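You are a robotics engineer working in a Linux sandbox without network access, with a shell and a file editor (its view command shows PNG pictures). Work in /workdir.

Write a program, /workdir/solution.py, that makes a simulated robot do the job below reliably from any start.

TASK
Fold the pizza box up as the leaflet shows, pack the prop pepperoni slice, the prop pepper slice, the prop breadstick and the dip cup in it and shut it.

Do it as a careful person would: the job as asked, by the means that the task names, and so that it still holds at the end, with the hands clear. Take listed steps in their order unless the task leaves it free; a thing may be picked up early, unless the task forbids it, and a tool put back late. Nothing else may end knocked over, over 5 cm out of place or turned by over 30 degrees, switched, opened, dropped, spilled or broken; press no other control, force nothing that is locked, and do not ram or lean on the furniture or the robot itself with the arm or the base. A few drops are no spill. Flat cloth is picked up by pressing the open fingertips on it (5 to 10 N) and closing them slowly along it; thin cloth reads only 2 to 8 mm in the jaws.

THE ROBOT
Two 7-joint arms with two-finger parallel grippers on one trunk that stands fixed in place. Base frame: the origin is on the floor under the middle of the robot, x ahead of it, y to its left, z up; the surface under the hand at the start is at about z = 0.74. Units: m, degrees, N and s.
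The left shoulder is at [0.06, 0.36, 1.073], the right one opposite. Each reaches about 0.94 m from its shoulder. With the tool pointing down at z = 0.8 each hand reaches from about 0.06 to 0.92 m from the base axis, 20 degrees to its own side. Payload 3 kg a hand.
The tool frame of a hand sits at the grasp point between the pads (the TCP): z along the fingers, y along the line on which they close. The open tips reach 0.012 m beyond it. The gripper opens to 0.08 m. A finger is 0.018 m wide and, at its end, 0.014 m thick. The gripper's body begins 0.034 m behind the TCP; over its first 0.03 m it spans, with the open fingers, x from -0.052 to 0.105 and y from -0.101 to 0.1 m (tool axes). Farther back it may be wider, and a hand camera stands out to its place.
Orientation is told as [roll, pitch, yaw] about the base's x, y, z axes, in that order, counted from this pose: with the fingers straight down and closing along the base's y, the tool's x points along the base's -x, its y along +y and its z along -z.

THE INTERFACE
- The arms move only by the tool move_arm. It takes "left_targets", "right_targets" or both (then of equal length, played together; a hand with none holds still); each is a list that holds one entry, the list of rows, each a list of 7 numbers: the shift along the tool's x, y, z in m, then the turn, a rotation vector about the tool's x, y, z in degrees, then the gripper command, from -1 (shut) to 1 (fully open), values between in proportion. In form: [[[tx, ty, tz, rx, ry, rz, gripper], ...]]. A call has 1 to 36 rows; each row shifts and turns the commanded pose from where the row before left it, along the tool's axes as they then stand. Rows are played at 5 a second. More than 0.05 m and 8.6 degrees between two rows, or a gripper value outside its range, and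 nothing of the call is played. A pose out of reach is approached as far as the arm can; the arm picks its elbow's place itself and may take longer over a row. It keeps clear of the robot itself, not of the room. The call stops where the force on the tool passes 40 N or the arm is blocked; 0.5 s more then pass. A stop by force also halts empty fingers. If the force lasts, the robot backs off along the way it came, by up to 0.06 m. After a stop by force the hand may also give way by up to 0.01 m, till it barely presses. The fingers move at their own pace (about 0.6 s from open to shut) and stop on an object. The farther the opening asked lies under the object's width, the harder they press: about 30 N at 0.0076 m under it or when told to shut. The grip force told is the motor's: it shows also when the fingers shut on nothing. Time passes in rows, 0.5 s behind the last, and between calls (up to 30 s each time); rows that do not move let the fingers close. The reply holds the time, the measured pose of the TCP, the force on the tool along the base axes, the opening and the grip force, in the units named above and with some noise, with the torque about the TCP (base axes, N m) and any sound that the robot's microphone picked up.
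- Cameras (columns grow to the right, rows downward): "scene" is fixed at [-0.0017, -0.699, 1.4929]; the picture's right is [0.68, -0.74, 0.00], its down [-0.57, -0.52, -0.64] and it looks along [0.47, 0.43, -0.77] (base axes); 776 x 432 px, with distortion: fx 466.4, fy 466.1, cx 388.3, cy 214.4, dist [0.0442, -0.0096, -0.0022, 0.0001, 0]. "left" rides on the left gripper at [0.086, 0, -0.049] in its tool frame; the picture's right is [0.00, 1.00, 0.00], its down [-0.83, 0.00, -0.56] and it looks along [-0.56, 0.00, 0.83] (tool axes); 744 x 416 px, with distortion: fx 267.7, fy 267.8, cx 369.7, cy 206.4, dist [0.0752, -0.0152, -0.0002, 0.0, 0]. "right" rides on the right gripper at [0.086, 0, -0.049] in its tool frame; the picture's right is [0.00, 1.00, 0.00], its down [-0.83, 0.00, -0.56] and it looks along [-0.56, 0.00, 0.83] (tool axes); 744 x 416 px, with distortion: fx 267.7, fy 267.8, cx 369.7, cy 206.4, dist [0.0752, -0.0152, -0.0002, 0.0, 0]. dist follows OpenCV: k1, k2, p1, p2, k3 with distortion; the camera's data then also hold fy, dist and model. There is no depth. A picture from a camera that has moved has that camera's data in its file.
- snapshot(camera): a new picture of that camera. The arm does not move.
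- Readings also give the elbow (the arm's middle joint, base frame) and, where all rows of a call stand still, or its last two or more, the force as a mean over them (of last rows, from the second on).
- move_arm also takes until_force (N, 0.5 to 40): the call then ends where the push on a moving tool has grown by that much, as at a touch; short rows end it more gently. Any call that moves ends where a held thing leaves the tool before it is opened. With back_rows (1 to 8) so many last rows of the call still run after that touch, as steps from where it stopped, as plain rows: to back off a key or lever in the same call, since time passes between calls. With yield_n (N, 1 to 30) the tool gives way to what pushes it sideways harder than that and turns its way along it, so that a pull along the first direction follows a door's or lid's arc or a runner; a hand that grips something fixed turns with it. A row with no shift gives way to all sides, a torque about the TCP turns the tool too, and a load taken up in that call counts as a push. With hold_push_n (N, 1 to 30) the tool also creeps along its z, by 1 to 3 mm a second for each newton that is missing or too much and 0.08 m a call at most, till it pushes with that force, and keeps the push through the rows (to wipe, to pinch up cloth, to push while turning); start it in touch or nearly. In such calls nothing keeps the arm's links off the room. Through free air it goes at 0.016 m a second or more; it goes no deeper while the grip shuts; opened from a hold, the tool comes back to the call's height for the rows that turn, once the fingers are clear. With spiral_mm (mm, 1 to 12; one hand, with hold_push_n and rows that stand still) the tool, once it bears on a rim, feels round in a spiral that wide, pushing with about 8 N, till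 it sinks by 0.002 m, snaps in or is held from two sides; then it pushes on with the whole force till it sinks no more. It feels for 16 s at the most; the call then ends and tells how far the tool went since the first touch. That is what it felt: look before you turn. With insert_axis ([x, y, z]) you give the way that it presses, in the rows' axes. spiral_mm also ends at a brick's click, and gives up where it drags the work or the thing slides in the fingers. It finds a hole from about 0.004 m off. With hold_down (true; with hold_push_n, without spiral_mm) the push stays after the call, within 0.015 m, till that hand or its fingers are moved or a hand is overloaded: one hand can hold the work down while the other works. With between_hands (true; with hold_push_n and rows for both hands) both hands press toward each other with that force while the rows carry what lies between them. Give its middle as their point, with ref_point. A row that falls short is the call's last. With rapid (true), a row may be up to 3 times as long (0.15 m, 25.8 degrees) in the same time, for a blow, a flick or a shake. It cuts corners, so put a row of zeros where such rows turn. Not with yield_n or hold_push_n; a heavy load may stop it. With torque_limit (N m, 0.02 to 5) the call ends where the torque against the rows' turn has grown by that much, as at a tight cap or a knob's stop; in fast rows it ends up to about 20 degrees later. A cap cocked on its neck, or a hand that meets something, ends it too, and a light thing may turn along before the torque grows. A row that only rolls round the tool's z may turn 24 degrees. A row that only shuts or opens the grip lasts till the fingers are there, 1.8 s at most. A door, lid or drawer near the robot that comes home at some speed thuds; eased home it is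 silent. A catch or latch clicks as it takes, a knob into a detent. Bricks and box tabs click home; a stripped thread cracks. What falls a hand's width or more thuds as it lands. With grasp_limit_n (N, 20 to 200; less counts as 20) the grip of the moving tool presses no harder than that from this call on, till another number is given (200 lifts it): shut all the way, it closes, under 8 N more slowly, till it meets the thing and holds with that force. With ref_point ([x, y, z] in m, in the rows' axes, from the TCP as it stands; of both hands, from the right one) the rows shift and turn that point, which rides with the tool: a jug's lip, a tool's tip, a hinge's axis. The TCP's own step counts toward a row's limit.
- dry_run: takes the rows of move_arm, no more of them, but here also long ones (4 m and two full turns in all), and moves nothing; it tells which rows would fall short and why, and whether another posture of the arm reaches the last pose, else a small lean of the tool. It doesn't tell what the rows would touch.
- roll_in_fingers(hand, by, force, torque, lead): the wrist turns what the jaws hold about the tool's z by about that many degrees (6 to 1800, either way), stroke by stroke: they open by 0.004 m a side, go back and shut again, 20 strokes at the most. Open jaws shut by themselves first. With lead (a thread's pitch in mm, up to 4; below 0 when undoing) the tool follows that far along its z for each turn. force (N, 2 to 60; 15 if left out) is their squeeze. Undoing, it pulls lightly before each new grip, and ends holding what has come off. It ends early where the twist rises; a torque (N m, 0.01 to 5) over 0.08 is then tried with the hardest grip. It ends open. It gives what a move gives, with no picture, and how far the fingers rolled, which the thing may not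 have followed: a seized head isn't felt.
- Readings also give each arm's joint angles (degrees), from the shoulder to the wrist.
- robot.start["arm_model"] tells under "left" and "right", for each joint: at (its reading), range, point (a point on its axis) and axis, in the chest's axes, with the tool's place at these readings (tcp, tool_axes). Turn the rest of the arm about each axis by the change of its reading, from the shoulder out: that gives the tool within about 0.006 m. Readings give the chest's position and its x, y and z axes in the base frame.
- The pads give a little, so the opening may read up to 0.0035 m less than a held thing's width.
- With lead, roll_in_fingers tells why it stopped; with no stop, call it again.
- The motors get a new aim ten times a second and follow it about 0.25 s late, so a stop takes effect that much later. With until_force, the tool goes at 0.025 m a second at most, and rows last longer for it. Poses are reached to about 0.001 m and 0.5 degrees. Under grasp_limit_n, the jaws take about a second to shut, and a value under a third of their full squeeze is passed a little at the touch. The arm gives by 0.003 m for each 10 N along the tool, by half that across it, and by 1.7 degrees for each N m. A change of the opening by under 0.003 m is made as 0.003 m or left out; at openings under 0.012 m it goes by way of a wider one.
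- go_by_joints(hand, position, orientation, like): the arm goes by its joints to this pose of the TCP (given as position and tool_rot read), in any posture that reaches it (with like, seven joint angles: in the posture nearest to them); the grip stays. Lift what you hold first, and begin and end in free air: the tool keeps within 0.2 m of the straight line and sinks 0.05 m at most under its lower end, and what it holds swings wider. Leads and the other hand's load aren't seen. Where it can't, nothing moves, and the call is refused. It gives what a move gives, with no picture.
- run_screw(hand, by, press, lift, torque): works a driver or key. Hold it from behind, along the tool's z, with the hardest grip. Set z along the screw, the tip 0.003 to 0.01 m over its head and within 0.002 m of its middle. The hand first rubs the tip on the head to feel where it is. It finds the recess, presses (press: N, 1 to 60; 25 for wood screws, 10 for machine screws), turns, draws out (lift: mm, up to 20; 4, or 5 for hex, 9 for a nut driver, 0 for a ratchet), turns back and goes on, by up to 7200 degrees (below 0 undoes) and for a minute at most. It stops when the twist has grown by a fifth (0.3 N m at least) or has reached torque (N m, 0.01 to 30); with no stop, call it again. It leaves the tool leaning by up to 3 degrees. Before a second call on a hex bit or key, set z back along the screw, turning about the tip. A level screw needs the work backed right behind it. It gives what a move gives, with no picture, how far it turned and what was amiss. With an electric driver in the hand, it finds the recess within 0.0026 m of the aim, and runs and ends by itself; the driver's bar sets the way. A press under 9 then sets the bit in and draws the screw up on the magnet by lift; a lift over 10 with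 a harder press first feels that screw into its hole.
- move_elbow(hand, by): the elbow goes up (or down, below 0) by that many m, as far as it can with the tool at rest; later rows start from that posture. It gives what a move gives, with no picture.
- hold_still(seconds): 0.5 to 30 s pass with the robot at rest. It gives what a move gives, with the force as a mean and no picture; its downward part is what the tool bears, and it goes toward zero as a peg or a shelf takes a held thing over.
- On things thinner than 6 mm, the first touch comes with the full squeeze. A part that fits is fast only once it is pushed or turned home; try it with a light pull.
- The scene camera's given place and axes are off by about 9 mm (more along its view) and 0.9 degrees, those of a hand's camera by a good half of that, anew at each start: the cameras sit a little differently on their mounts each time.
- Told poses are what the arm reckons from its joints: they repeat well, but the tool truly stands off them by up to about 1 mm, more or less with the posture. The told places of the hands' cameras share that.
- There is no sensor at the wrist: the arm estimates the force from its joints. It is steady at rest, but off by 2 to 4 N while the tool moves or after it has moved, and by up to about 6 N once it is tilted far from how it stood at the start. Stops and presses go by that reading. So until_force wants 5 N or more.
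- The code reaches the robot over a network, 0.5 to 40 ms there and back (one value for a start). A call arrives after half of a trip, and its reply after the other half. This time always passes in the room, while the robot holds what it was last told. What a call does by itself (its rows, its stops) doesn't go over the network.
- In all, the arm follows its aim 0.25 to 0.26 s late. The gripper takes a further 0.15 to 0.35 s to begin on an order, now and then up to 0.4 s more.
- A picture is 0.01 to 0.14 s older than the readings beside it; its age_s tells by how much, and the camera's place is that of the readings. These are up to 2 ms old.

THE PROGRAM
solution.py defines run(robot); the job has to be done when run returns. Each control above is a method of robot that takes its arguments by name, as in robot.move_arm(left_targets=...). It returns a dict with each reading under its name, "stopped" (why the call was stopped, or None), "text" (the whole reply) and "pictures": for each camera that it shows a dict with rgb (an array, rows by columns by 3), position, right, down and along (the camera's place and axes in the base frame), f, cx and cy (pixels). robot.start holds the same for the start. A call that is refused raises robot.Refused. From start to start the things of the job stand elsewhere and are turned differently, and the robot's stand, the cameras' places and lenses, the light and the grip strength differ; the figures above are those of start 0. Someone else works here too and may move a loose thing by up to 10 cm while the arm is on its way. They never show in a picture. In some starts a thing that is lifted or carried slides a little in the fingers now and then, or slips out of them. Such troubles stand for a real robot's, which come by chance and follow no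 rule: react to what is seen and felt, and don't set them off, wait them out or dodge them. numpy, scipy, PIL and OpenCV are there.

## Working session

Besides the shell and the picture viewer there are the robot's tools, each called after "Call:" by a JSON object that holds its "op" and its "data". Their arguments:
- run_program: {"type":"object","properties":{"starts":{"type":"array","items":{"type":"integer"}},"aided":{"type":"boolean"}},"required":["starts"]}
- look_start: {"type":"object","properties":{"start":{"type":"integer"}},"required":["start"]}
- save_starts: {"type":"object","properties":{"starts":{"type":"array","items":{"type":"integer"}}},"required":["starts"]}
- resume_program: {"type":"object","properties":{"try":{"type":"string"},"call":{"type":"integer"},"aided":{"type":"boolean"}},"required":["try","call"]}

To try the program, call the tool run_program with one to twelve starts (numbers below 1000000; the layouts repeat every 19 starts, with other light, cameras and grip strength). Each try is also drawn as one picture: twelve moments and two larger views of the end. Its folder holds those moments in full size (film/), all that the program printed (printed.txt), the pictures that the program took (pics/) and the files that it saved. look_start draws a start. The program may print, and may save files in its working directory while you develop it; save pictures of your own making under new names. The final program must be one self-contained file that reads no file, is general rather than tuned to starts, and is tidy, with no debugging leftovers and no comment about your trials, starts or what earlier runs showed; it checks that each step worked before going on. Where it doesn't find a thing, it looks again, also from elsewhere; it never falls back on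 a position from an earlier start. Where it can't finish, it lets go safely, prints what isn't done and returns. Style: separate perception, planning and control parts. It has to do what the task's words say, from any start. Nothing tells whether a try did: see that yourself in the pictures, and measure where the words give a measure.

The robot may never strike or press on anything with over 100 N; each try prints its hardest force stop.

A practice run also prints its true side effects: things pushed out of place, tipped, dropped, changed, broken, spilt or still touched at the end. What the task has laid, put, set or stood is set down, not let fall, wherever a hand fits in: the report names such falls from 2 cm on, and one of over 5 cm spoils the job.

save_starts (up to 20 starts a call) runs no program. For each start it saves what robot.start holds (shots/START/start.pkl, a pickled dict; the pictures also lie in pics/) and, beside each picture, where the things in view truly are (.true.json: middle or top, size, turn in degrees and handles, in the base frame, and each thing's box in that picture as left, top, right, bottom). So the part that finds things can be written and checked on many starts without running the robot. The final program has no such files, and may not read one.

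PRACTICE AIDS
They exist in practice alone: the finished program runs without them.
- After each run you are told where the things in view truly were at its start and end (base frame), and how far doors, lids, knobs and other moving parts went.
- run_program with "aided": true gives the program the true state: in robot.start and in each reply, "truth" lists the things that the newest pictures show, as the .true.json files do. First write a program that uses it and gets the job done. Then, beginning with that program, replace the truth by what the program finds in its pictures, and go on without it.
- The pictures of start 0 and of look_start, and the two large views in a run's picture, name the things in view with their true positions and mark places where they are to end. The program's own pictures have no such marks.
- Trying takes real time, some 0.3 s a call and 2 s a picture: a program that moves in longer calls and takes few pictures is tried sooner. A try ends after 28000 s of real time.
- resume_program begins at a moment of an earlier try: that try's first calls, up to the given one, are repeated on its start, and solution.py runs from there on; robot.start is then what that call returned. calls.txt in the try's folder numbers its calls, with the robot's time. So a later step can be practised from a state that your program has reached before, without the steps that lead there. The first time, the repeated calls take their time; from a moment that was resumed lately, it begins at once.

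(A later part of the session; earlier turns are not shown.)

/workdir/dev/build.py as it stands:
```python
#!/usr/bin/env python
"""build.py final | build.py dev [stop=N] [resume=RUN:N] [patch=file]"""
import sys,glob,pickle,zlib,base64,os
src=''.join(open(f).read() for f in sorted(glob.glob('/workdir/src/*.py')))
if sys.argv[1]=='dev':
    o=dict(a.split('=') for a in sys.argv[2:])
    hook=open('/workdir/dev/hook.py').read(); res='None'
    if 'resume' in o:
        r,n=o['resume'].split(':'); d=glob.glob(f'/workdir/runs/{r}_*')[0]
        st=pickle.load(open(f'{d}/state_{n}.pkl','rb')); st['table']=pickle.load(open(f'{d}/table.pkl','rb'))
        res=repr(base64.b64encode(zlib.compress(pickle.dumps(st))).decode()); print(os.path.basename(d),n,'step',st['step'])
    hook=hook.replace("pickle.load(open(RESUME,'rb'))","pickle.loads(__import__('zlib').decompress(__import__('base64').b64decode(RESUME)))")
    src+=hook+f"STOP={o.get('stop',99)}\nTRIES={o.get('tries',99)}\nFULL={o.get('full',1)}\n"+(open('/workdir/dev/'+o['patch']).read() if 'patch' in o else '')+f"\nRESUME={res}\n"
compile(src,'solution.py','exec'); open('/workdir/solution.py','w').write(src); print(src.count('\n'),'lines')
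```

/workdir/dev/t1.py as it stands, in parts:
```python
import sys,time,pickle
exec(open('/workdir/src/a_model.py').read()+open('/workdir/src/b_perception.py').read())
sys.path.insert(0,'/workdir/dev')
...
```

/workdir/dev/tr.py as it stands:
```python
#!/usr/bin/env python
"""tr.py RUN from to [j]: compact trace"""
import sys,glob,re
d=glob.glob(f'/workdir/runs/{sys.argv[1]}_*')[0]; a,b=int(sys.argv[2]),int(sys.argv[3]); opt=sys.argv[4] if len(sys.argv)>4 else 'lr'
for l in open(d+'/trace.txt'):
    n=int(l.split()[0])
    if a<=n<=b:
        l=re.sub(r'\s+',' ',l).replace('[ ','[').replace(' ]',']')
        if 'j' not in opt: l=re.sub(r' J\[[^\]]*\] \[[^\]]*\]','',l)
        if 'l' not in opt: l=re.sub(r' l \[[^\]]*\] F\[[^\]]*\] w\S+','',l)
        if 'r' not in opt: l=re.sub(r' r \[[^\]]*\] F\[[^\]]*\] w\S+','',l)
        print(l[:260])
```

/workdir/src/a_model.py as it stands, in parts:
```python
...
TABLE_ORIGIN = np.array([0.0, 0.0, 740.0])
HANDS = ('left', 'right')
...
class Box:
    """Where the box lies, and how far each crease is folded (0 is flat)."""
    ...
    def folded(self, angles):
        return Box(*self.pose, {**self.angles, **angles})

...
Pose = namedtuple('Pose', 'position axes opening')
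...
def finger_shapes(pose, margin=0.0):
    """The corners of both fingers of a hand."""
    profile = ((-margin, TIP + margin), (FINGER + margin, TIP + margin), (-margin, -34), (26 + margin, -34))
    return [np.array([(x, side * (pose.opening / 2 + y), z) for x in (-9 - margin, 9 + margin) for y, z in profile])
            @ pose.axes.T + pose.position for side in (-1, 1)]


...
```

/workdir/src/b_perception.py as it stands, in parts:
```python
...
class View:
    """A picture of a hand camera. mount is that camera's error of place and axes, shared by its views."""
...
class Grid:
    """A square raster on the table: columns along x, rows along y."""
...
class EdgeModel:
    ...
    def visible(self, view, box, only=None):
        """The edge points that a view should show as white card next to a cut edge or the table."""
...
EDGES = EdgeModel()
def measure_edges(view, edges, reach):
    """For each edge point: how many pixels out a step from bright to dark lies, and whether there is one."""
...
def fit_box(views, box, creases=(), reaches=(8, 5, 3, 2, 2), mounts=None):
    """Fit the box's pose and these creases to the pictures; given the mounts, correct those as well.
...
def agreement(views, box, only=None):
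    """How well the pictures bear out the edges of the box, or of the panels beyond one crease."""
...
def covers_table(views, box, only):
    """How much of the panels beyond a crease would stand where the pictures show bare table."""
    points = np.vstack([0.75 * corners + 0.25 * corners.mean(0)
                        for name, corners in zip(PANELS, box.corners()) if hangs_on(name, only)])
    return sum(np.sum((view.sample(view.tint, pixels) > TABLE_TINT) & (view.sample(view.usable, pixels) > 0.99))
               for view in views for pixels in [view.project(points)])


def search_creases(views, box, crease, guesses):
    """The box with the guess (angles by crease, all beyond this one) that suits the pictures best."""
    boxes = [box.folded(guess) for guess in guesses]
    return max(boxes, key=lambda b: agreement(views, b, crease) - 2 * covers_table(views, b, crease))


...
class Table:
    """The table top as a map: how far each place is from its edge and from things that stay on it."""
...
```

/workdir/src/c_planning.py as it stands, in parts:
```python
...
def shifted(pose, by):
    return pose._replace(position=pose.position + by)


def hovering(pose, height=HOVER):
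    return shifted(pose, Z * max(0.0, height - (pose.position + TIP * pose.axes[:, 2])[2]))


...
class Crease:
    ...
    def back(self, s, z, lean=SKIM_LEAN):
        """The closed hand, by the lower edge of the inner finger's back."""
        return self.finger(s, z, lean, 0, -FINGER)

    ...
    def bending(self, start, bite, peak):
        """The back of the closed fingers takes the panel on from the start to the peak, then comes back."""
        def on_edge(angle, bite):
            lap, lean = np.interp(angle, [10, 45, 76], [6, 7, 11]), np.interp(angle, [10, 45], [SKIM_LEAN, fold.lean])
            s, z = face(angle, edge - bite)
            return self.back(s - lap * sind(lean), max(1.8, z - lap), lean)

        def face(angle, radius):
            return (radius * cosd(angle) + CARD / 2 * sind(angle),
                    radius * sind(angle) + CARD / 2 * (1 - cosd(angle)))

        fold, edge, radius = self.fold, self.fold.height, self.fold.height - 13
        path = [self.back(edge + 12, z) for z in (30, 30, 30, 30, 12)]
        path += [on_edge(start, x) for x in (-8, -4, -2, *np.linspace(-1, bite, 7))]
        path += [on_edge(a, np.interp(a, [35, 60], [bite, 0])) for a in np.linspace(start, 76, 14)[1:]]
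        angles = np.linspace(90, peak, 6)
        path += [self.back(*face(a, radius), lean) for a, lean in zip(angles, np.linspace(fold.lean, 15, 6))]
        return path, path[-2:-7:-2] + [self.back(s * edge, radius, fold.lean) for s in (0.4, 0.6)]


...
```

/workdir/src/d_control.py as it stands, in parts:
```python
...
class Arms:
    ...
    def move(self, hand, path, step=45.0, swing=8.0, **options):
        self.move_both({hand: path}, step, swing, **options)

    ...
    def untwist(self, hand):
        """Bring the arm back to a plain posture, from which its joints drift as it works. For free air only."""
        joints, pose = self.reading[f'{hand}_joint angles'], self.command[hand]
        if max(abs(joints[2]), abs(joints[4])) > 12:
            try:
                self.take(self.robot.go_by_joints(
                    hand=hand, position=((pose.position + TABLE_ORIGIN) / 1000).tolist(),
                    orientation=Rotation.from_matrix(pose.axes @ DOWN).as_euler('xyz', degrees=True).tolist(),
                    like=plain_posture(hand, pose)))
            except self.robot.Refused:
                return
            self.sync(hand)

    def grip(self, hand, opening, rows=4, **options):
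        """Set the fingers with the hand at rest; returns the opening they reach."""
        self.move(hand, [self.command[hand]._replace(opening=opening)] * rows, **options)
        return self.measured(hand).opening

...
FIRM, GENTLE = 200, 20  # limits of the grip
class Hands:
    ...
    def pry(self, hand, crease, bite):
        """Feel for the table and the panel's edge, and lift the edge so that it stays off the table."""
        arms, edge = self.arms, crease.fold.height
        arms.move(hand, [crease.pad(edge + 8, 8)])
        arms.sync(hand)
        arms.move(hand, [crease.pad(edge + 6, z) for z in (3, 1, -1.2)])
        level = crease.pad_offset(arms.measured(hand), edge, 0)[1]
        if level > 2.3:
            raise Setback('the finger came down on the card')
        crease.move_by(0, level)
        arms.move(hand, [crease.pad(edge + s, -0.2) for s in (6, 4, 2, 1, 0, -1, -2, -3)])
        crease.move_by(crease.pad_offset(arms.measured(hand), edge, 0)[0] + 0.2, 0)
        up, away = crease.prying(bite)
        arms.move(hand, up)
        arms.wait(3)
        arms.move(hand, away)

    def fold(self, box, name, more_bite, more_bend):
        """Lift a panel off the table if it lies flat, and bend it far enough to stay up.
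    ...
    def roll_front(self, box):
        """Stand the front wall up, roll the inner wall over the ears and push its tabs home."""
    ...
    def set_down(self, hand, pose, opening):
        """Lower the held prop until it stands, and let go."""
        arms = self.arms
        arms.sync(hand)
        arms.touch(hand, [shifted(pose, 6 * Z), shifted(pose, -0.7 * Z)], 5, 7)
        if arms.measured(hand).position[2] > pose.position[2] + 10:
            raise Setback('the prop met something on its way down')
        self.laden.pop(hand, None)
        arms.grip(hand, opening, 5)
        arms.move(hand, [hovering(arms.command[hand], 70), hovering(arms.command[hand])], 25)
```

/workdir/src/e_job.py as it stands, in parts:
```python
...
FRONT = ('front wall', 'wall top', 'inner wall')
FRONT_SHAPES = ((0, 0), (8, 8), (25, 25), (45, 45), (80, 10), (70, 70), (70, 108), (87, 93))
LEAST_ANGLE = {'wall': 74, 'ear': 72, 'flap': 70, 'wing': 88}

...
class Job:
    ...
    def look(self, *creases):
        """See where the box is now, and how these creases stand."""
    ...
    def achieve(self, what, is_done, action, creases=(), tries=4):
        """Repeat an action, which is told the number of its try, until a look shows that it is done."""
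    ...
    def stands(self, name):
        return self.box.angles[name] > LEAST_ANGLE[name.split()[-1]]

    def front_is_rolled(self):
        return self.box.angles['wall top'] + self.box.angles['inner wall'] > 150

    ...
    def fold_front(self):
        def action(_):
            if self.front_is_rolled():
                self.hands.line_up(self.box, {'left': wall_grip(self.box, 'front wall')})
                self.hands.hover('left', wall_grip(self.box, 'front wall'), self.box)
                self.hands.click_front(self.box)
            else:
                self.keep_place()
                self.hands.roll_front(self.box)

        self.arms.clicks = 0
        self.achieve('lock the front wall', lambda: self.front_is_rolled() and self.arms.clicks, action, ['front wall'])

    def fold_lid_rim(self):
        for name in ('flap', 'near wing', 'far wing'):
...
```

```bash
cd /workdir && python dev/tr.py 075 133 300 | cut -c1-210
```

```text
134 run:1800 t=172 l [426. 28.9 239.1] F[0.1 0.5 0.9] w79.5 r [398.2 -369.6 239.8] F[2.9 0.7 -0.2] w80.0 pizza box[495 -115 1 176] pepperoni[410 273 11 -174] pepper sl[646 308 11 128] breadstic[779 350 11 -109]
136 line_up:1172 t=178 l [556.9 21.2 160.8] F[0.7 -0.5 1.3] w69.9 r [383. -367.6 161.8] F[2.1 1.4 -0.3] w80.0 
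138 hover:1186 t=180 l [556.8 22.2 160.1] F[0.4 -0.4 0.6] w69.9 r [382.9 -132.8 141.3] F[1.5 1.7 -0.6] w80.0 
141 fold:1299 t=181 l [556.5 21.8 160.3] F[0.1 -1. 1.] w69.9 r [383.5 -133.5 33.1] F[1.9 1.5 -0.6] w80.0 
143 hover:1186 t=182 l [550.4 -98. 140.4] F[1. -1.3 0.9] w69.9 r [383.5 -133.4 32.5] F[1.5 1.5 -2.2] w80.0 
146 pin:1262 t=184 l [549.8 -98.2 26.4] F[0.1 -0.6 1.2] w69.9 r [383.3 -133.2 32.6] F[1.8 1.9 -2.4] w80.0 
148 pin:1265 t=186 l [549.5 -99.1 17.4] F[-5.2 1.6 24.1] w70.1 r [383.1 -133.1 32.7] F[1.8 1.8 -2.2] w80.0 
150 pin:1267 t=187 l [549.4 -99.1 17.3] F[2.9 -0.9 23.5] w70.1 r [383.2 -133.2 32.7] F[1.9 2. -2.4] w80.0 
152 pry:1274 t=188 l [549.4 -99.1 17.3] F[2.6 -0.9 23.3] w70.1 r [382.9 -133.5 21.2] F[2.7 0.5 -1.3] w80.0 
154 pry:1276 t=189 l [549.4 -99.1 17.4] F[2.9 -1.2 22.8] w70.1 r [385.6 -133.2 14.] F[3.5 0.2 3.9] w79.8 
156 pry:1281 t=191 l [549.4 -99.1 17.3] F[3.2 -1. 23.] w70.1 r [391. -133.4 13.9] F[-5.1 2.9 1.2] w80.0 
158 pry:1284 t=193 l [550.8 -98.8 17.3] F[6.9 -2. 22.1] w70.1 r [404.5 -134.4 37.6] F[1.7 0.9 0.3] w80.0 pizza box[497 -116 1 177] NS=3 
160 pry:1285 t=197 l [550.6 -98.8 17.3] F[6.5 -1.6 22.5] w70.1 r [404.2 -134.2 37.8] F[2. 1. 0.5] w80.0 
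162 pry:1286 t=198 l [550.6 -98.8 17.3] F[6.6 -1.5 22.1] w70.1 r [382.9 -133.3 43.2] F[1.9 2.3 -0.2] w80.0 
164 fold:1307 t=205 l [550.8 -98.9 17.2] F[8. -2.7 21.3] w69.9 r [418. -134.8 34.7] F[-2.8 0.7 11.1] w0.0 NS=139 NBE=-8 NFE=-8 
166 fold:1308 t=216 l [550.7 -98.9 17.2] F[7.4 -1.3 22.4] w69.9 r [418.4 -134.6 33.6] F[-1. 0.9 8.7] w0.0 NS=142 NBE=-15 NFE=-15 
168 fold:1309 t=217 l [550.7 -98.8 17.3] F[6.9 -1.3 22.5] w69.9 r [356.4 -131.1 49.8] F[2.9 1.5 0.3] w0.0 NS=84 NBE=-0 NFE=-0 
170 lift:1131 t=219 l [544. -96.2 139.9] F[-1.1 -0.9 0.6] w69.9 r [356.2 -131.6 49.] F[3.1 1.7 0.8] w0.0 
172 lift:1131 t=220 l [544.3 -96.1 139.6] F[1. 0.2 0.3] w69.9 r [356.9 -131.2 142.5] F[1.8 2.2 -0.3] w0.0 
174 go:1159 t=220 l [544.1 -96.1 140.] F[0.9 -0.3 0.4] w69.9 r [356.8 -131.2 142.5] F[1.2 2. -0.6] w0.0 
176 go:1160 t=222 l [551.2 21.8 139.9] F[-1. -0.7 0.7] w69.9 r [380. -365.7 142.8] F[2.5 1.2 -1.5] w0.0 
178 go:1161 t=228 l [424.1 29.6 238.1] F[0.9 -0.3 0.7] w79.8 r [397.9 -369.3 240.8] F[2.3 1.3 -1.1] w79.7 
180 untwist:1113 t=229 l [423.9 29.5 239.9] F[0.8 -1.4 1.6] w79.8 r [397.8 -369.3 240.9] F[2.3 1.9 -1.] w79.7 
184 line_up:1172 t=233 l [614.8 18.3 161.5] F[-0.2 0.1 1.3] w79.8 r [429.4 -373.5 163.1] F[1.2 2.2 -2.2] w79.7 
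186 hover:1186 t=235 l [614.7 18.7 162.1] F[0.5 -0.6 -0.3] w79.8 r [441. -131.6 143.4] F[1.4 0.2 -2.5] w79.7 
189 pin:1262 t=237 l [614.4 18.5 162.2] F[0.5 -0.5 0.4] w79.8 r [440.3 -132.1 26.5] F[2.4 2.3 0.] w79.7 
191 pin:1265 t=239 l [614.3 18.8 162.2] F[-0.1 -0.3 0.8] w79.8 r [441.5 -131.9 14.8] F[1.9 1.6 27.] w79.7 
193 pin:1267 t=240 l [614.2 18.4 162.3] F[-0.1 -0.3 0.8] w79.8 r [441.6 -131.9 14.8] F[-3.8 2.5 28.6] w79.7 
195 fold:1302 t=242 l [608.6 -103.2 34.8] F[0.5 -0.6 1.5] w79.8 r [441.7 -131.9 14.8] F[-3.6 2.4 29.1] w79.7 
197 pry:1274 t=243 l [608.3 -103. 23.] F[0.4 0.5 1.6] w79.8 r [441.8 -131.9 14.8] F[-4.3 2.5 30.2] w79.7 
199 pry:1276 t=244 l [608.2 -102.7 15.1] F[-1.7 1.9 7.7] w79.5 r [441.8 -131.9 14.8] F[-3.1 2.3 28.8] w79.7 
201 pry:1281 t=246 l [600.9 -102.4 15.5] F[6.2 -0.9 2.5] w80.0 r [441.9 -131.9 14.8] F[-3.2 2.3 28.8] w79.7 
203 pry:1284 t=249 l [593.5 -100. 39.7] F[13.7 -0.3 1.5] w80.0 r [441.2 -131.6 14.8] F[-4.6 3.4 28.] w79.7 FS=29 
205 pry:1285 t=252 l [593.2 -99.9 40.1] F[12.3 -0.7 1.4] w80.0 r [441.1 -131.6 14.8] F[-5.5 2.9 29.7] w79.7 
207 pry:1286 t=253 l [608.9 -102.7 43.5] F[-0.8 0.3 1.7] w79.8 r [441.2 -131.6 14.8] F[-5.1 3.3 29.1] w79.7 FS=11 
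209 fold:1307 t=257 l [650.4 -105.6 16.1] F[-0.8 -1. 2.7] w0.0 r [442.1 -131.5 15.] F[2. 4.2 3.5] w79.5 pizza box[501 -115 1 178] FS=0 stopped in row 16 (right hand): the force on the tool passed its limit at 4
211 ease_off:1202 t=258 l [675.4 -106.7 14.7] F[-0.1 0.1 0.2] w0.0 r [441.8 -131.9 15.1] F[2. 3.5 0.] w79.7 pizza box[514 -112 1 176] FS=7 
213 draw_out:1217 t=260 l [678.8 -97.8 141.1] F[-0.3 -0.3 1.] w0.0 r [441.9 -131.8 15.1] F[2.2 3.7 -0.6] w79.7 
215 draw_out:1217 t=262 l [678.7 -98.1 140.9] F[0.5 -0.1 0.] w0.0 r [441.9 -132.1 141.9] F[3.6 1. -1.3] w79.7 
217 go:1159 t=263 l [678.7 -98.1 141.] F[0.4 -0.1 0.1] w0.0 r [442. -132.1 141.6] F[3.8 0.9 -0.8] w79.7 
219 go:1160 t=266 l [684.2 14.8 141.1] F[0.4 0.3 1.5] w0.0 r [430.6 -373.4 140.9] F[2.4 -0.4 -1.1] w79.7 
221 go:1161 t=270 l [425.1 27.4 239.8] F[0.3 0.1 2.] w79.5 r [405.2 -373.2 239.5] F[3.6 1.8 -1.1] w79.7 
223 untwist:1113 t=271 l [423.8 27.2 240.1] F[0.6 -0.6 1.2] w79.5 r [405.2 -373.2 239.5] F[4.1 1.1 -1.1] w79.7 
227 make_way:1179 t=275 l [401.4 538.7 300.4] F[-0.5 -1.6 1.2] w79.5 r [405.2 -373.4 239.3] F[3.9 1.8 -1.5] w79.7 
229 push:1225 t=278 l [401.4 540.1 299.9] F[-0.3 0. 1.9] w79.5 r [682.3 -55. 141.2] F[1.7 2.2 -2.2] w0.0 
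231 hover:1186 t=279 l [401.4 539.6 300.1] F[-0.2 0. 2.1] w79.5 r [682.8 -55.5 141.7] F[1.9 2.2 -2.] w0.0 
234 push:1227 t=280 l [401.3 539.7 300.2] F[0. -0.2 1.7] w79.5 r [682.8 -55. 20.] F[1. 2.1 -1.] w0.0 
236 push:1229 t=283 l [401.3 539.7 300.2] F[0. -0.1 1.7] w79.5 r [682.5 -55.5 12.1] F[-0.8 1.6 3.9] w0.0 
238 push:1233 t=284 l [401.5 539.7 300.1] F[0.1 -0.1 1.7] w79.5 r [682.8 -55.2 14.] F[0.4 2.4 -0.6] w0.0 
240 push:1235 t=286 l [401.4 539.7 300.1] F[0.1 -0.1 1.7] w79.5 r [654.9 -46.3 12.9] F[2.5 0.7 -0.2] w0.0 pizza box[502 -112 2 178] 
242 push:1237 t=287 l [401.4 539.7 300.1] F[0.5 -0.4 0.7] w79.5 r [659.7 -48.6 142.9] F[2.4 1.3 -0.8] w0.0 
244 go:1159 t=288 l [401.4 539.7 300.1] F[0.4 -0.4 0.8] w79.5 r [659.4 -48.5 142.4] F[2.2 1.3 -0.8] w0.0 
246 go:1160 t=290 l [401.4 539.8 300.1] F[0. 0.2 -0.1] w79.5 r [647.9 -376.5 141.8] F[1.7 3.8 -0.8] w0.0 
248 go:1161 t=293 l [426.2 30.1 240.2] F[0.3 0.7 0.8] w79.5 r [413.1 -368.9 239.3] F[2.5 0.6 -0.5] w79.5 
250 untwist:1113 t=294 l [426.3 30.4 240.2] F[0.3 0.7 0.8] w79.5 r [413.1 -368.8 239.3] F[2.4 0.5 -0.5] w79.5 
254 line_up:1172 t=298 l [617.9 24.2 163.] F[0.2 -0.2 1.2] w79.5 r [434.9 -369. 161.6] F[1.4 0.8 0.6] w79.5 
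256 hover:1186 t=300 l [618. 25.7 162.6] F[0.2 -0.8 0.7] w79.5 r [444.5 -126.5 141.7] F[0.9 2.1 -2.5] w79.5 
259 pin:1262 t=301 l [617.7 25.2 162.8] F[-0.6 0.2 1.7] w79.5 r [444.5 -126.8 25.5] F[1.3 2.3 -0.7] w79.5 
261 pin:1265 t=303 l [617.6 25.4 162.9] F[-0.3 -0.5 1.1] w79.5 r [445.4 -128. 14.9] F[2.3 1.1 25.6] w79.7 
263 pin:1267 t=304 l [617.4 25. 163.1] F[-0.3 -0.6 1.1] w79.5 r [445.4 -128. 14.9] F[-5.2 -0.5 28.1] w79.7 
265 fold:1302 t=306 l [613.8 -96. 35.4] F[1.1 0.5 0.9] w79.5 r [445.6 -127.9 14.9] F[-2.9 -1.9 27.1] w79.7 
267 pry:1274 t=307 l [613.7 -96.5 23.4] F[1.1 -0.6 1.7] w79.5 r [445.6 -127.9 14.9] F[-3.1 -2. 27.6] w79.7 
269 pry:1276 t=308 l [611.6 -97.8 15.2] F[-1.9 0.6 5.9] w79.4 r [445.7 -127.9 14.9] F[-1.3 0.5 26.2] w79.7 
271 pry:1281 t=310 l [604.7 -96.5 15.6] F[5.7 -1.5 1.7] w80.0 r [445.7 -127.9 14.9] F[-1.6 0.1 27.] w79.7 
273 pry:1284 t=313 l [595.1 -95. 39.2] F[9.6 -1.8 1.3] w80.0 r [445.2 -127.7 14.9] F[-4.1 1.1 28.] w79.7 FS=36 
275 pry:1285 t=316 l [595. -94.9 39.2] F[9.7 -1. 1.5] w80.0 r [445.2 -127.7 14.9] F[-4.4 1.5 27.6] w79.7 
277 pry:1286 t=318 l [613.2 -96.7 44.9] F[0.7 -1.4 0.1] w79.5 r [445.2 -127.7 14.9] F[-4.4 1.7 27.6] w79.7 FS=16 
279 fold:1307 t=325 l [577.3 -95.4 31.2] F[0.4 -1.2 1.] w0.8 r [445.6 -127.7 14.9] F[-2.9 1.5 27.2] w79.7 FS=8 
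281 fold:1308 t=336 l [577.4 -95.4 31.3] F[0.3 -1.3 1.] w0.8 r [445.9 -127.7 14.8] F[-2. 1.7 26.8] w79.7 
283 fold:1309 t=337 l [640.1 -97. 50.] F[0.2 0.5 0.9] w0.8 r [445.9 -127.7 14.8] F[-2.5 1.8 27.1] w79.7 
285 lift:1131 t=339 l [640.6 -97.1 141.1] F[-0.4 -0.2 1.3] w0.8 r [446. -127.7 14.8] F[-1.8 1.7 26.6] w79.7 
287 lift:1131 t=340 l [641.6 -97.8 141.2] F[0.7 -0.9 0.9] w0.8 r [444.8 -129.7 141.3] F[0.7 2.4 -2.4] w79.5 
289 go:1159 t=342 l [640.7 -97.1 141.6] F[0.4 -0.2 0.6] w0.8 r [444.6 -129.5 141.4] F[0.6 2.5 -2.1] w79.5 
291 go:1160 t=344 l [644.8 24.2 141.] F[0. -0.9 1.7] w0.8 r [437.1 -370.3 141.1] F[2.5 0.9 -0.8] w79.5 
293 go:1161 t=347 l [427.5 32.2 240.] F[0.7 -0.2 0.7] w79.5 r [412.6 -369.7 238.5] F[0.6 1.7 0.7] w79.5 
295 untwist:1113 t=348 l [426.7 30.9 240.2] F[0.1 -0.5 0.4] w79.5 r [412.6 -369.8 238.5] F[0. 2.1 0.4] w79.5 
299 draw_out:1217 t=351 l [426.6 31. 289.9] F[0.6 -0.6 0.9] w79.5 r [412.6 -369.7 238.5] F[-0.1 1.9 0.1] w79.5 
```

```bash
cd /workdir && grep -E "^(134|178|180|221|223|248|250|293|295) " runs/075_start3/trace.txt | sed 's/.*J\[/J[/' | cut -c1-200; grep -n "go_by" runs/075_start3/calls.txt | cut -c1-300
```

```text
J[ 59 -2 -17 136 -1 47 39] [-18 -31 18 163 12 48 -7] pizza box[ 495 -115    1  176] pepperoni[ 410  273   11 -174] pepper sl[646 308  11 128] breadstic[ 779  350   11 -109] dip cup[541 360  13 -30] 
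J[ 60 -2 -18 136 -1 46 40] [ 2 -30 -4 163 -2 47 4] 
J[ 44 -2 -2 136 0 46 39] [ 2 -30 -4 163 -2 47 4] 
J[ 10 -2 32 136 2 46 39] [ -1 -28 -1 162 -1 47 1] 
J[ 26 -2 16 136 1 46 39] [ -1 -28 -1 162 -1 47 1] 
J[ 24 -2 18 136 1 47 39] [ -7 -27 6 161 4 46 -2] 
J[ 24 -2 18 136 1 47 39] [ -7 -27 6 161 4 46 -2] 
J[ 8 -3 33 136 2 46 38] [ -9 -27 8 161 5 46 -4] 
J[ 26 -2 16 136 1 46 39] [ -9 -27 8 161 5 46 -4] 
180:180 229.3 s go_by_joints
223:223 271.4 s go_by_joints
250:250 294.5 s go_by_joints
295:295 348.4 s go_by_joints
```

```bash
cd /workdir && python - <<'E'
import re
p='src/d_control.py'; s=open(p).read()
s=s.replace("if max(abs(joints[2]), abs(joints[4])) > 12:","if max(abs(joints[2]), abs(joints[4])) > 20:")
s=s.replace("""        arms.move(hand, away)

    def fold(""","""        arms.move(hand, away + [crease.back(edge + 12, 30)._replace(opening=None)])
        arms.grip(hand, 0)

    def fold(""")
s=s.replace("arms.move(hand, [hovering(arms.command[hand], 70), hovering(arms.command[hand])], 25)","arms.move(hand, [hovering(arms.command[hand], 70), hovering(arms.command[hand])], 25, grasp_limit_n=FIRM)")
open(p,'w').write(s)
p='src/c_planning.py'; s=open(p).read()
s=s.replace("path = [self.back(edge + 12, z) for z in (30, 30, 30, 30, 12)]","path = [self.back(edge + 12, z) for z in (30, 12, 5)]")
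open(p,'w').write(s)
E
cat > dev/p_firm.py <<'E'
def PATCH(job,spy):
    for h in HANDS: job.arms.grip(h,80,1,grasp_limit_n=FIRM)
E
ls runs/075_start3; python dev/build.py dev resume=075:183 tries=2 patch=p_firm.py
```

```text
calls.txt
film
film.png
pics
printed.txt
solution.py
state_183.pkl
state_226.pkl
state_253.pkl
state_298.pkl
table.pkl
trace.txt
truth.pkl
075_start3 183 step 2
1855 lines
```

Call:
{"op": "resume_program", "data": {"try": "075_start3", "call": 183, "aided": true}}

```text
start 3: the program ran to its end; ended at 500 s after 257 calls; force stops 0; side effects: none; picture: runs/076_start3/film.png
truly, at the start (base frame, m): pizza box middle [0.643, -0.117, 0.741], turned 150.0 degrees; prop pepperoni slice middle [0.478, 0.217, 0.751], turned 111.0 degrees; pizza box inside top [0.643, -0.119, 0.743], turned 150.0 degrees; prop pepper slice middle [0.646, 0.308, 0.751], turned 128.0 degrees; prop breadstick middle [0.779, 0.35, 0.751], turned -109.0 degrees; dip cup middle [0.541, 0.36, 0.753], turned -30.0 degrees; pizza box right back ear middle [0.481, -0.164, 0.741], turned to 0.0 degrees (shut 90.0, open 0.0); pizza box right side middle [0.542, -0.058, 0.741], turned to 0.0 degrees (shut 90.0, open 0.0); pizza box back wall middle [0.582, -0.223, 0.741], turned to -0.0 degrees (shut 90.0, open 0.0); pizza box right lid wing middle [0.429, -0.273, 0.741], turned to 0.0 degrees (shut 90.0, open 0.0); pizza box lid middle [0.523, -0.324, 0.741], turned to 0.0 degrees (shut 90.0, open 0.0); pizza box right front ear middle [0.604, 0.048, 0.741], turned to -0.0 degrees (shut 90.0, open 0.0); pizza box left back ear middle [0.683, -0.281, 0.741], turned to 0.0 degrees (shut 90.0, open 0.0); pizza box left side middle [0.745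, -0.176, 0.741], turned to 0.0 degrees (shut 90.0, open 0.0); pizza box front wall middle [0.705, -0.011, 0.741], turned to -0.0 degrees (shut 90.0, open 0.0); pizza box left lid wing middle [0.614, -0.381, 0.741], turned to 0.0 degrees (shut 90.0, open 0.0)
truly, at the end (base frame, m): pizza box middle [0.499, -0.117, 0.742], turned 178.0 degrees; prop pepperoni slice middle [0.41, 0.273, 0.751], turned -174.0 degrees; pizza box inside top [0.499, -0.118, 0.743], turned 178.0 degrees; prop pepper slice middle [0.646, 0.308, 0.751], turned 128.0 degrees; prop breadstick middle [0.779, 0.35, 0.751], turned -109.0 degrees; dip cup middle [0.541, 0.36, 0.753], turned -30.0 degrees; pizza box wall top middle [0.503, -0.023, 0.793], turned to 86.9 degrees (shut 90.0, open 0.0); pizza box right front ear middle [0.44, -0.021, 0.767], turned to 89.6 degrees (shut 90.0, open 0.0); pizza box front wall middle [0.503, -0.02, 0.767], turned to 89.4 degrees (shut 90.0, open 0.0); pizza box inner wall middle [0.503, -0.027, 0.768], turned to 92.2 degrees (shut 90.0, open 0.0); pizza box right lid wing middle [0.382, -0.355, 0.742], turned to 0.2 degrees (shut 90.0, open 0.0); pizza box right side middle [0.407, -0.113, 0.767], turned to 89.6 degrees (shut 90.0, open 0.0); pizza box lid middle [0.489, -0.356, 0.741], turned to 0.0 degrees (shut 90.0, open 0.0); pizza box right back ear middle [0.432, -0.208, 0.767], turned to 87.4 degrees (shut 90.0, open 0.0); pizza box lid flap middle [0.485, -0.468, 0.742], turned to 0.0 degrees (shut 90.0, open 0.0); pizza box back wall middle [0.494, -0.239, 0.742], turned to -0.0 degrees (shut 90.0, open 0.0)
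truly, parts that move: pizza box right back ear turns from 90 (shut) to 0 (open) degrees: 0 at the start, -14.8 to 148 on the way, 87.4 at the end; pizza box right side turns from 90 (shut) to 0 (open) degrees: 0 at the start, 0 to 141.7 on the way, 89.6 at the end; pizza box back wall turns from 90 (shut) to 0 (open) degrees: -0 at the start, -0.7 to 11.4 on the way, -0 at the end; pizza box right lid wing turns from 90 (shut) to 0 (open) degrees: 0 at the start, 0 to 0.2 on the way, 0.2 at the end; pizza box lid turns from 90 (shut) to 0 (open) degrees: 0 at the start, -0.1 to 0 on the way, 0 at the end; pizza box right front ear turns from 90 (shut) to 0 (open) degrees: -0 at the start, -14.8 to 148.2 on the way, 89.6 at the end; pizza box left back ear turns from 90 (shut) to 0 (open) degrees: 0 at the start, -10.9 to 149.5 on the way, 88.2 at the end; pizza box left side turns from 90 (shut) to 0 (open) degrees: 0 at the start, 0 to 139.9 on the way, 89.1 at the end
#236 t288  q0.94 [ 497.8 -116.2   -2.1] err[ 0.3 -0.3 -0.1] FS=83/83
#283 t347  q0.93 [ 497.6 -116.4   -2.2] err[ 0.4 -0.5 -0.1] NS=79/80 NFE=88/88 FS=79/80 FFE=89/89
#330 t409  q0.89 [ 497.1 -115.9   -2.1] err[ 0.5 -0.2 -0.1] NBE=86/88 FBE=86/89
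#419 t479  q0.72 [ 499.6 -117.2   -2.4] err[ 0.5 -0.7 -0.1] Fr=91/89 Top=68/87 In=68/92 NS=82/90 NBE=83/87 FS=89/89
lock the front wall: the box is not where it was seen
    422 hover:1186 t=486 l [510.5 132.8 162.8] F[-0.1  0.5  1.9] w0.0 r [ 401.2 -169.5  142.3] F[-0.9  0.7 -2.1] w31.8 J[ 42 8 -15 136 3 36 22] [ 32 -5 -3 158 0 27 -58] 
#436 t495  q0.71 [ 499.5 -117.1   -2.4] err[ 0.4 -0.6 -0.1] Top=68/87 In=68/92 NS=82/90
STOPPED fold the front wall : could not lock the front wall
    433 go:1161 t=495 l [425.9  25.9 240. ] F[0.6 0.4 1. ] w80.0 r [ 408.4 -372.6  241.2] F[ 3.1  2.1 -1.9] w79.5 J[ 49 -2 -6 135 -1 47 41] [ -1 -28 -1 161 0 47 1] 
clicks 2 real 453s
```

```bash
cd /workdir && cat dev/show.py; ls runs/076_start3/pics | tail -12; python dev/tr.py 076 330 425 | cut -c1-200
```

```text
import sys,cv2,numpy as np
run=sys.argv[1]; ims=[]
import glob
d=glob.glob(f'/workdir/runs/{run}_*')[0]
for n in sys.argv[2:]:
    f=glob.glob(f'{d}/pics/{int(n):03d}_*.png')[0]; x=cv2.imread(f)
    if 'scene' in f: x=cv2.resize(x[90:325,200:620],(744,416),interpolation=cv2.INTER_CUBIC)
    cv2.putText(x,n,(5,20),0,0.7,(0,0,255),2); ims.append(x)
if len(ims)%2 and len(ims)>1: ims.append(ims[0]*0)
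cv2.imwrite('/workdir/v/a.png',np.vstack([np.hstack(ims[i:i+2]) for i in range(0,len(ims),2)]))
378_right.json
378_right.png
464_left.json
464_left.png
465_right.json
465_right.png
470_right.json
470_right.png
482_left.json
482_left.png
483_right.json
483_right.png
331 line_up:1172 t=413 l [506.7 133.9 161.7] F[-0.7 -0.1 0.6] w0.0 r [395.8 -371.8 161.5] F[2.1 2.1 -1.] w80.0 
333 hover:1186 t=415 l [506.9 134. 161.7] F[-0.8 -0.5 0.3] w0.0 r [399.6 -169.7 141.7] F[2. -0.5 -1.] w31.8 
336 take_wall:1245 t=417 l [506.8 133.9 161.7] F[0.7 0.2 0.7] w0.0 r [404.3 -169.3 34.2] F[0.8 1.6 -1.8] w2.6 NS=90 
338 roll_front:1335 t=419 l [506.9 134. 161.7] F[0.1 0.6 0.8] w0.0 r [403.7 -178.3 43.3] F[4.4 2. -0.5] w2.6 pizza box[498 -119 24 178] Bk=11 
340 roll_front:1336 t=420 l [505.3 90.6 38.4] F[0.7 3. 1.7] w0.0 r [403.6 -179. 42.7] F[3.6 0. 0.1] w2.6 
342 roll_front:1337 t=423 l [504.8 89.6 37.8] F[0.4 1.3 0.6] w0.0 r [404.7 -169.2 35.3] F[3.5 0.6 0.7] w2.6 pizza box[499 -117 5 177] In=7 Top=8 Fr=15 Bk=0 
344 roll_front:1339 t=426 l [502. -0.8 90.1] F[0.6 1.7 1.9] w0.0 r [404.6 -169.5 34.4] F[2.8 0.9 -2.2] w2.6 pizza box[499 -117 2 177] Fr=85 
346 roll_front:1340 t=428 l [502.2 14.7 74.6] F[0.8 0.7 3.3] w45.1 r [404.4 -169.6 34.3] F[1.6 1.5 -2.2] w2.6 In=4 Top=5 Fr=87 NFE=89 
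348 roll_front:1343 t=429 l [502.8 -1.4 71.3] F[0.7 3.8 2.4] w44.8 r [404.7 -170.5 34.6] F[1.6 -1.3 -1.4] w2.6 pizza box[499 -119 2 177] Top=13 In=10 Fr=91 NFE=92 FFE=92 
350 roll_front:1343 t=430 l [502.3 -10.1 69.1] F[2.3 5.6 0.9] w44.6 r [404.3 -170.9 34.8] F[0.4 -3.2 -1.3] w2.6 Top=22 In=12 NFE=104 FFE=94 
352 roll_front:1343 t=431 l [502.1 -21. 70.] F[1.5 5.8 1.6] w44.6 r [404.6 -171. 34.5] F[0.6 -3.8 -0.2] w2.6 pizza box[500 -121 2 176] Top=32 NFE=110 FFE=96 
354 roll_front:1343 t=432 l [501.7 -27.6 68.3] F[-0.5 6. 5.9] w41.4 r [404.7 -170.9 34.4] F[0.5 -2.1 -0.8] w2.7 Top=44 In=21 FFE=98 
356 roll_front:1343 t=433 l [500.9 -31.9 61.9] F[-0.2 1.5 7.1] w38.6 r [404.8 -169.8 34.2] F[2.2 0.7 -4.2] w2.6 pizza box[500 -119 2 176] Top=70 NFE=99 FS=86 
358 roll_front:1343 t=434 l [500.7 -34.6 55.3] F[0.4 0.5 5.7] w35.5 r [404.9 -169.4 34.2] F[2. 1.7 -2.6] w2.6 Top=92 NFE=93 FFE=94 FS=90 
360 roll_front:1343 t=435 l [500.7 -33.4 45.6] F[0.2 -1.3 6.6] w29.8 r [404.8 -169.3 34.2] F[1.8 1.6 -1.5] w2.6 Top=97 In=36 Fr=89 NFE=91 FFE=91 
362 roll_front:1346 t=437 l [500.5 -32.9 36.9] F[0.9 -0.8 7.8] w29.9 r [405. -169.2 34.3] F[1.7 2.8 -3.3] w2.6 pizza box[499 -117 1 177] In=47 
364 roll_front:1346 t=438 l [500.6 -31.3 28.4] F[0.5 -0.4 5.5] w26.6 r [404.9 -169.4 34.4] F[1.9 2.2 -3.] w2.6 In=58 
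366 roll_front:1346 t=439 l [500.6 -29.8 27.5] F[-0.6 -1.4 6.4] w23.4 r [404.8 -169.4 34.3] F[1.3 1.8 -3.1] w2.6 In=63 
368 roll_front:1346 t=440 l [500.4 -28.7 27.7] F[-1.4 -2.2 1.6] w23.4 r [405. -169. 34.3] F[2. 3.1 -2.8] w2.6 
370 roll_front:1346 t=441 l [500.6 -27.6 28.5] F[-0.9 -1.9 1.7] w21.8 r [405.2 -168.7 34.5] F[2.2 3.9 -3.2] w2.6 pizza box[499 -115 2 178] In=68 Top=93 
372 roll_front:1346 t=443 l [501. -26.2 28.9] F[-2. -3.7 4.3] w18.7 r [405.2 -168.7 34.4] F[3.2 3.9 -3.2] w2.6 In=81 Top=84 
374 roll_front:1347 t=445 l [502. -23.3 29.6] F[-1.5 0.3 4.5] w9.0 r [404.9 -169.7 34.4] F[1.9 0.3 -2.7] w2.6 pizza box[500 -117 2 177] In=107 Top=73 
376 roll_front:1348 t=448 l [501.9 -23.4 29.6] F[-0.9 0.3 4.] w9.0 r [404.8 -169.7 34.4] F[2. 0.7 -1.9] w2.6 
378 roll_front:1349 t=449 l [500.8 -22.5 30.4] F[-0.2 -1.1 0.] w9.1 r [404.8 -169.5 34.7] F[0.5 2.1 -1.4] w2.6 
380 let_go:1212 t=451 l [500.9 -22.4 30.4] F[-0.1 0.4 1.1] w32.2 r [404.7 -169.6 34.4] F[0.4 1.8 -1.] w2.6 In=103 Top=76 
382 lift:1131 t=452 l [501.2 -22.6 71.9] F[0.7 -0.5 0.7] w32.2 r [404.8 -169.5 34.4] F[0.1 2.1 -0.5] w2.6 
384 click_front:1362 t=453 l [501.4 -22.8 32.5] F[0.2 -0.3 1.6] w28.2 r [404.8 -169.6 34.4] F[1. 2.2 -1.2] w2.6 
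386 click_front:1365 t=455 l [500.4 -22.7 30.8] F[-0.2 0.1 1.9] w9.3 r [404.7 -169.6 34.4] F[1.2 2.2 -2.] w2.6 Top=78 
388 click_front:1367 t=456 l [500.5 -22.8 30.8] F[-1.9 1.9 7.8] w9.1 r [404.7 -169.7 34.4] F[0.5 1.8 -0.7] w2.6 
390 click_front:1367 t=458 l [500.6 -22.9 30.7] F[-4.6 4.1 15.1] w9.1 r [404.7 -169.7 34.4] F[1.8 1.6 -1.8] w2.6 
392 click_front:1367 t=459 l [500.6 -22.9 30.7] F[-4.4 4. 20.8] w9.3 r [404.6 -169.7 34.5] F[2.6 1.7 -2.8] w2.6 In=101 
394 click_front:1367 t=460 l [500.7 -23.1 30.4] F[-6. 5.4 25.2] w9.3 r [404.6 -169.7 34.5] F[2.4 1.7 -1.7] w2.6 Top=80 heard: click, click 
396 click_front:1368 t=461 l [500.7 -23. 30.4] F[0.4 0.3 6.6] w9.3 r [404.6 -169.7 34.4] F[0.2 1.5 -0.2] w2.6 
398 let_go:1212 t=463 l [500.6 -22.8 30.5] F[-0.1 0.1 1.7] w28.3 r [404.8 -169.6 34.5] F[0.6 2.5 -1.5] w2.6 In=99 
400 click_front:1370 t=465 l [500.4 -25.8 72.5] F[-0.5 0.4 0.8] w0.0 r [404.7 -169.5 34.5] F[0.7 3. -1.3] w2.6 
402 click_front:1372 t=468 l [500.6 -26.7 66.3] F[-5.6 1.1 20.7] w0.0 r [404.8 -169.6 34.4] F[2.2 2.7 -2.6] w2.6 Top=87 In=93 
404 lift:1131 t=469 l [500.2 -25.4 141.] F[0.3 -0.4 0.2] w0.0 r [404.8 -169.6 34.3] F[0.7 2.8 -1.6] w2.6 
406 let_go:1212 t=470 l [500.2 -25.6 140.9] F[0.2 0.3 0.6] w0.0 r [404.7 -169.6 34.4] F[0.8 2.7 -2.] w31.7 
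408 lift:1131 t=472 l [500.5 -25.7 141.8] F[-0.8 -0.4 0.7] w0.0 r [403.8 -170. 142.] F[2.2 -0.3 -0.7] w31.7 
410 go:1159 t=473 l [500.5 -25.6 141.8] F[-0.7 -0.5 0.6] w0.0 r [404.1 -170. 142.] F[1.7 0. -0.9] w31.7 
412 go:1160 t=474 l [502.4 24.6 141.5] F[-0.4 0.1 1.9] w0.0 r [396. -371.5 141.9] F[2.2 1.2 -0.2] w31.7 
414 go:1161 t=478 l [422.1 27.7 239.] F[-0.6 0.4 1.8] w80.0 r [408.1 -372.2 240.2] F[1.5 2.8 -1.2] w79.5 
416 untwist:1113 t=479 l [422.3 27.3 240.] F[-0.3 0.8 1.5] w80.0 r [408.1 -372. 240.2] F[1.8 2.3 -0.8] w79.5 
420 line_up:1172 t=484 l [510.5 132.6 162.8] F[0.1 0. 0.8] w0.0 r [397.6 -371.5 161.8] F[0.8 1.9 -1.8] w79.5 
422 hover:1186 t=486 l [510.5 132.8 162.8] F[-0.1 0.5 1.9] w0.0 r [401.2 -169.5 142.3] F[-0.9 0.7 -2.1] w31.8 
425 draw_out:1217 t=488 l [510.7 132.9 213.5] F[1. -0.8 1.3] w0.0 r [401.4 -169.8 142.3] F[-1.1 0.4 -1.7] w31.8 
```

```bash
cd /workdir && ls dev; cat > dev/ov.py <<'E'
"""ov.py RUN STATE pic... : load views, helper for overlays"""
import sys,glob,json,pickle,cv2,numpy as np
G={}
exec(''.join(open(f).read() for f in sorted(glob.glob('/workdir/src/*.py'))),G); globals().update({k:v for k,v in G.items() if not k.startswith('__')})
np.set_printoptions(precision=1,suppress=True,linewidth=200)
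def rundir(r): return glob.glob(f'/workdir/runs/{r}_*')[0]
def state(r,n):
    st=pickle.load(open(f'{rundir(r)}/state_{n}.pkl','rb')); st['box']=Box(*st['pose'],st['angles']); return st
def table(r):
    t=Table.__new__(Table); t.__dict__.update(pickle.load(open(f'{rundir(r)}/table.pkl','rb'))); t.grid=Grid((550,-100),800,4.0); return t
def load(r,n,mounts,opening=80):
    f=glob.glob(f'{rundir(r)}/pics/{int(n):03d}_*.png')[0]; hand=f.split('_')[-1][:-4]
    j=json.load(open(f[:-4]+'.json')); j['rgb']=cv2.imread(f)[...,::-1].copy()
    cam=np.column_stack([j['right'],j['down'],j['along']]); loc=np.array([[0,1,0],[-0.8290,0,-0.5592],[-0.5592,0,0.8290]]).T
    axes=cam@loc.T; pos=np.array(j['position'])*1000-TABLE_ORIGIN-axes@[86,0,-49]
    v=View(hand,j,mounts[HANDS.index(hand)],finger_shapes(Pose(pos,axes,opening),6)); v.rgb=j['rgb']; return v
def overlay(v,box,scale=3,crop=None,reach=2.5):
    im=cv2.resize(v.rgb[...,::-1],None,fx=scale,fy=scale,interpolation=cv2.INTER_CUBIC)
    e=EDGES.visible(v,box)
    if e:
        off,found=measure_edges(v,e,reach)
        for p,f,o in zip(e.pixels,found,off): cv2.circle(im,tuple(np.int32((p+0.5)*scale)),1,(0,200,0) if f and abs(o)<1.3 else (0,0,255),-1)
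        if crop is None:
            lo,hi=e.pixels.min(0)-12,e.pixels.max(0)+12; crop=(*np.maximum(lo,0),*hi)
    if crop is not None:
        a=np.int32(np.array(crop)*scale); im=im[a[1]:a[3],a[0]:a[2]]
    return im
def save(ims,f='/workdir/v/a.png',w=1500):
    h=max(i.shape[0] for i in ims); im=np.hstack([cv2.copyMakeBorder(i,0,h-i.shape[0],0,4,0) for i in ims])
    if im.shape[1]>w: im=cv2.resize(im,None,fx=w/im.shape[1],fy=w/im.shape[1],interpolation=cv2.INTER_AREA)
    cv2.imwrite(f,im)
E
cat > /tmp/t.py <<'E'
import sys; sys.path.insert(0,'/workdir/dev')
from ov import *
st=state('076',419); vs=[load('076',n,st['mounts']) for n in (464,465)]
b=st['box']; tb=Box(*b.pose,st['ang'])
print(agreement(vs,b,'front wall'),agreement(vs,tb,'front wall'),covers_table(vs,b,'front wall'),covers_table(vs,tb,'front wall'),fit_box(vs,tb,reaches=(3,2))[1])
save([overlay(vs[0],b,3),overlay(vs[0],tb,3)])
E
python /tmp/t.py
```

```text
base.py
build.py
e1.py
e10.py
e11.py
e12.py
e2.py
e3.py
e4.py
e5.py
e6.py
e7.py
e8.py
e9.py
e_sides.py
fold.py
geo.py
hook.py
kin.py
lay.py
mos.py
p_dry.py
p_firm.py
p_probe.py
p_snap.py
show.py
st.py
t1.py
t2.py
t3.py
t4.py
tab.py
tools.py
tr.py
29.186546281459208 28.503152968493286 0 0 0.94
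```

View /workdir/v/a.png

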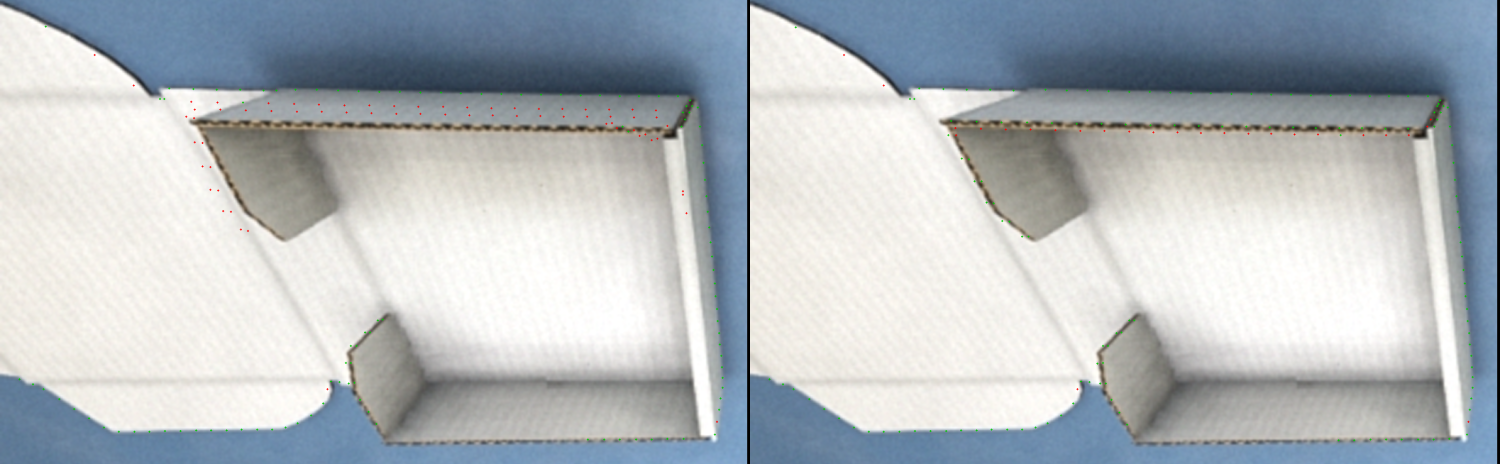

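```bash
cd /workdir && python - <<'E'
p='src/b_perception.py'; s=open(p).read()
s=s.replace('''    """The box with the guess (angles by crease, all beyond this one) that suits the pictures best."""
    boxes = [box.folded(guess) for guess in guesses]
    return max(boxes, key=lambda b: agreement(views, b, crease) - 2 * covers_table(views, b, crease))
''','''    """The box with the guess (angles by crease, all beyond this one) that suits the pictures clearly best."""
    boxes = [box] + [box.folded(guess) for guess in guesses]
    return max(boxes, key=lambda b: agreement(views, b, crease) - 2 * covers_table(views, b, crease) + 5 * (b is box))
''')
open(p,'w').write(s)
p='src/e_job.py'; s=open(p).read()
s=s.replace("""LEAST_ANGLE =""","""TRAY_LOCKED = dict.fromkeys(FRONT + ('near wall', 'far wall', 'near front ear', 'far front ear'), 89.5)
LEAST_ANGLE =""")
s=s.replace("""                self.hands.roll_front(self.box)

        self.arms.clicks = 0
        self.achieve('lock the front wall', lambda: self.front_is_rolled() and self.arms.clicks, action, ['front wall'])
""","""                self.hands.roll_front(self.box)
                self.box = self.box.folded(TRAY_LOCKED)

        self.achieve('lock the front wall', lambda: self.front_is_rolled() and self.arms.clicks >= 2, action,
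                     ['near wall', 'far wall', 'front wall'])
""")
s=s.replace("return self.box.angles['wall top'] + self.box.angles['inner wall'] > 150","return self.stands('front wall') and self.box.angles['wall top'] + self.box.angles['inner wall'] > 130")
open(p,'w').write(s)
E
cat > dev/p_lock.py <<'E'
def PATCH(job,spy):
    job.box=job.box.folded(TRAY_LOCKED); job.look('near wall','far wall','front wall')
E
python dev/build.py dev resume=076:419 tries=2 patch=p_lock.py
```

```text
076_start3 419 step 4
1857 lines
```

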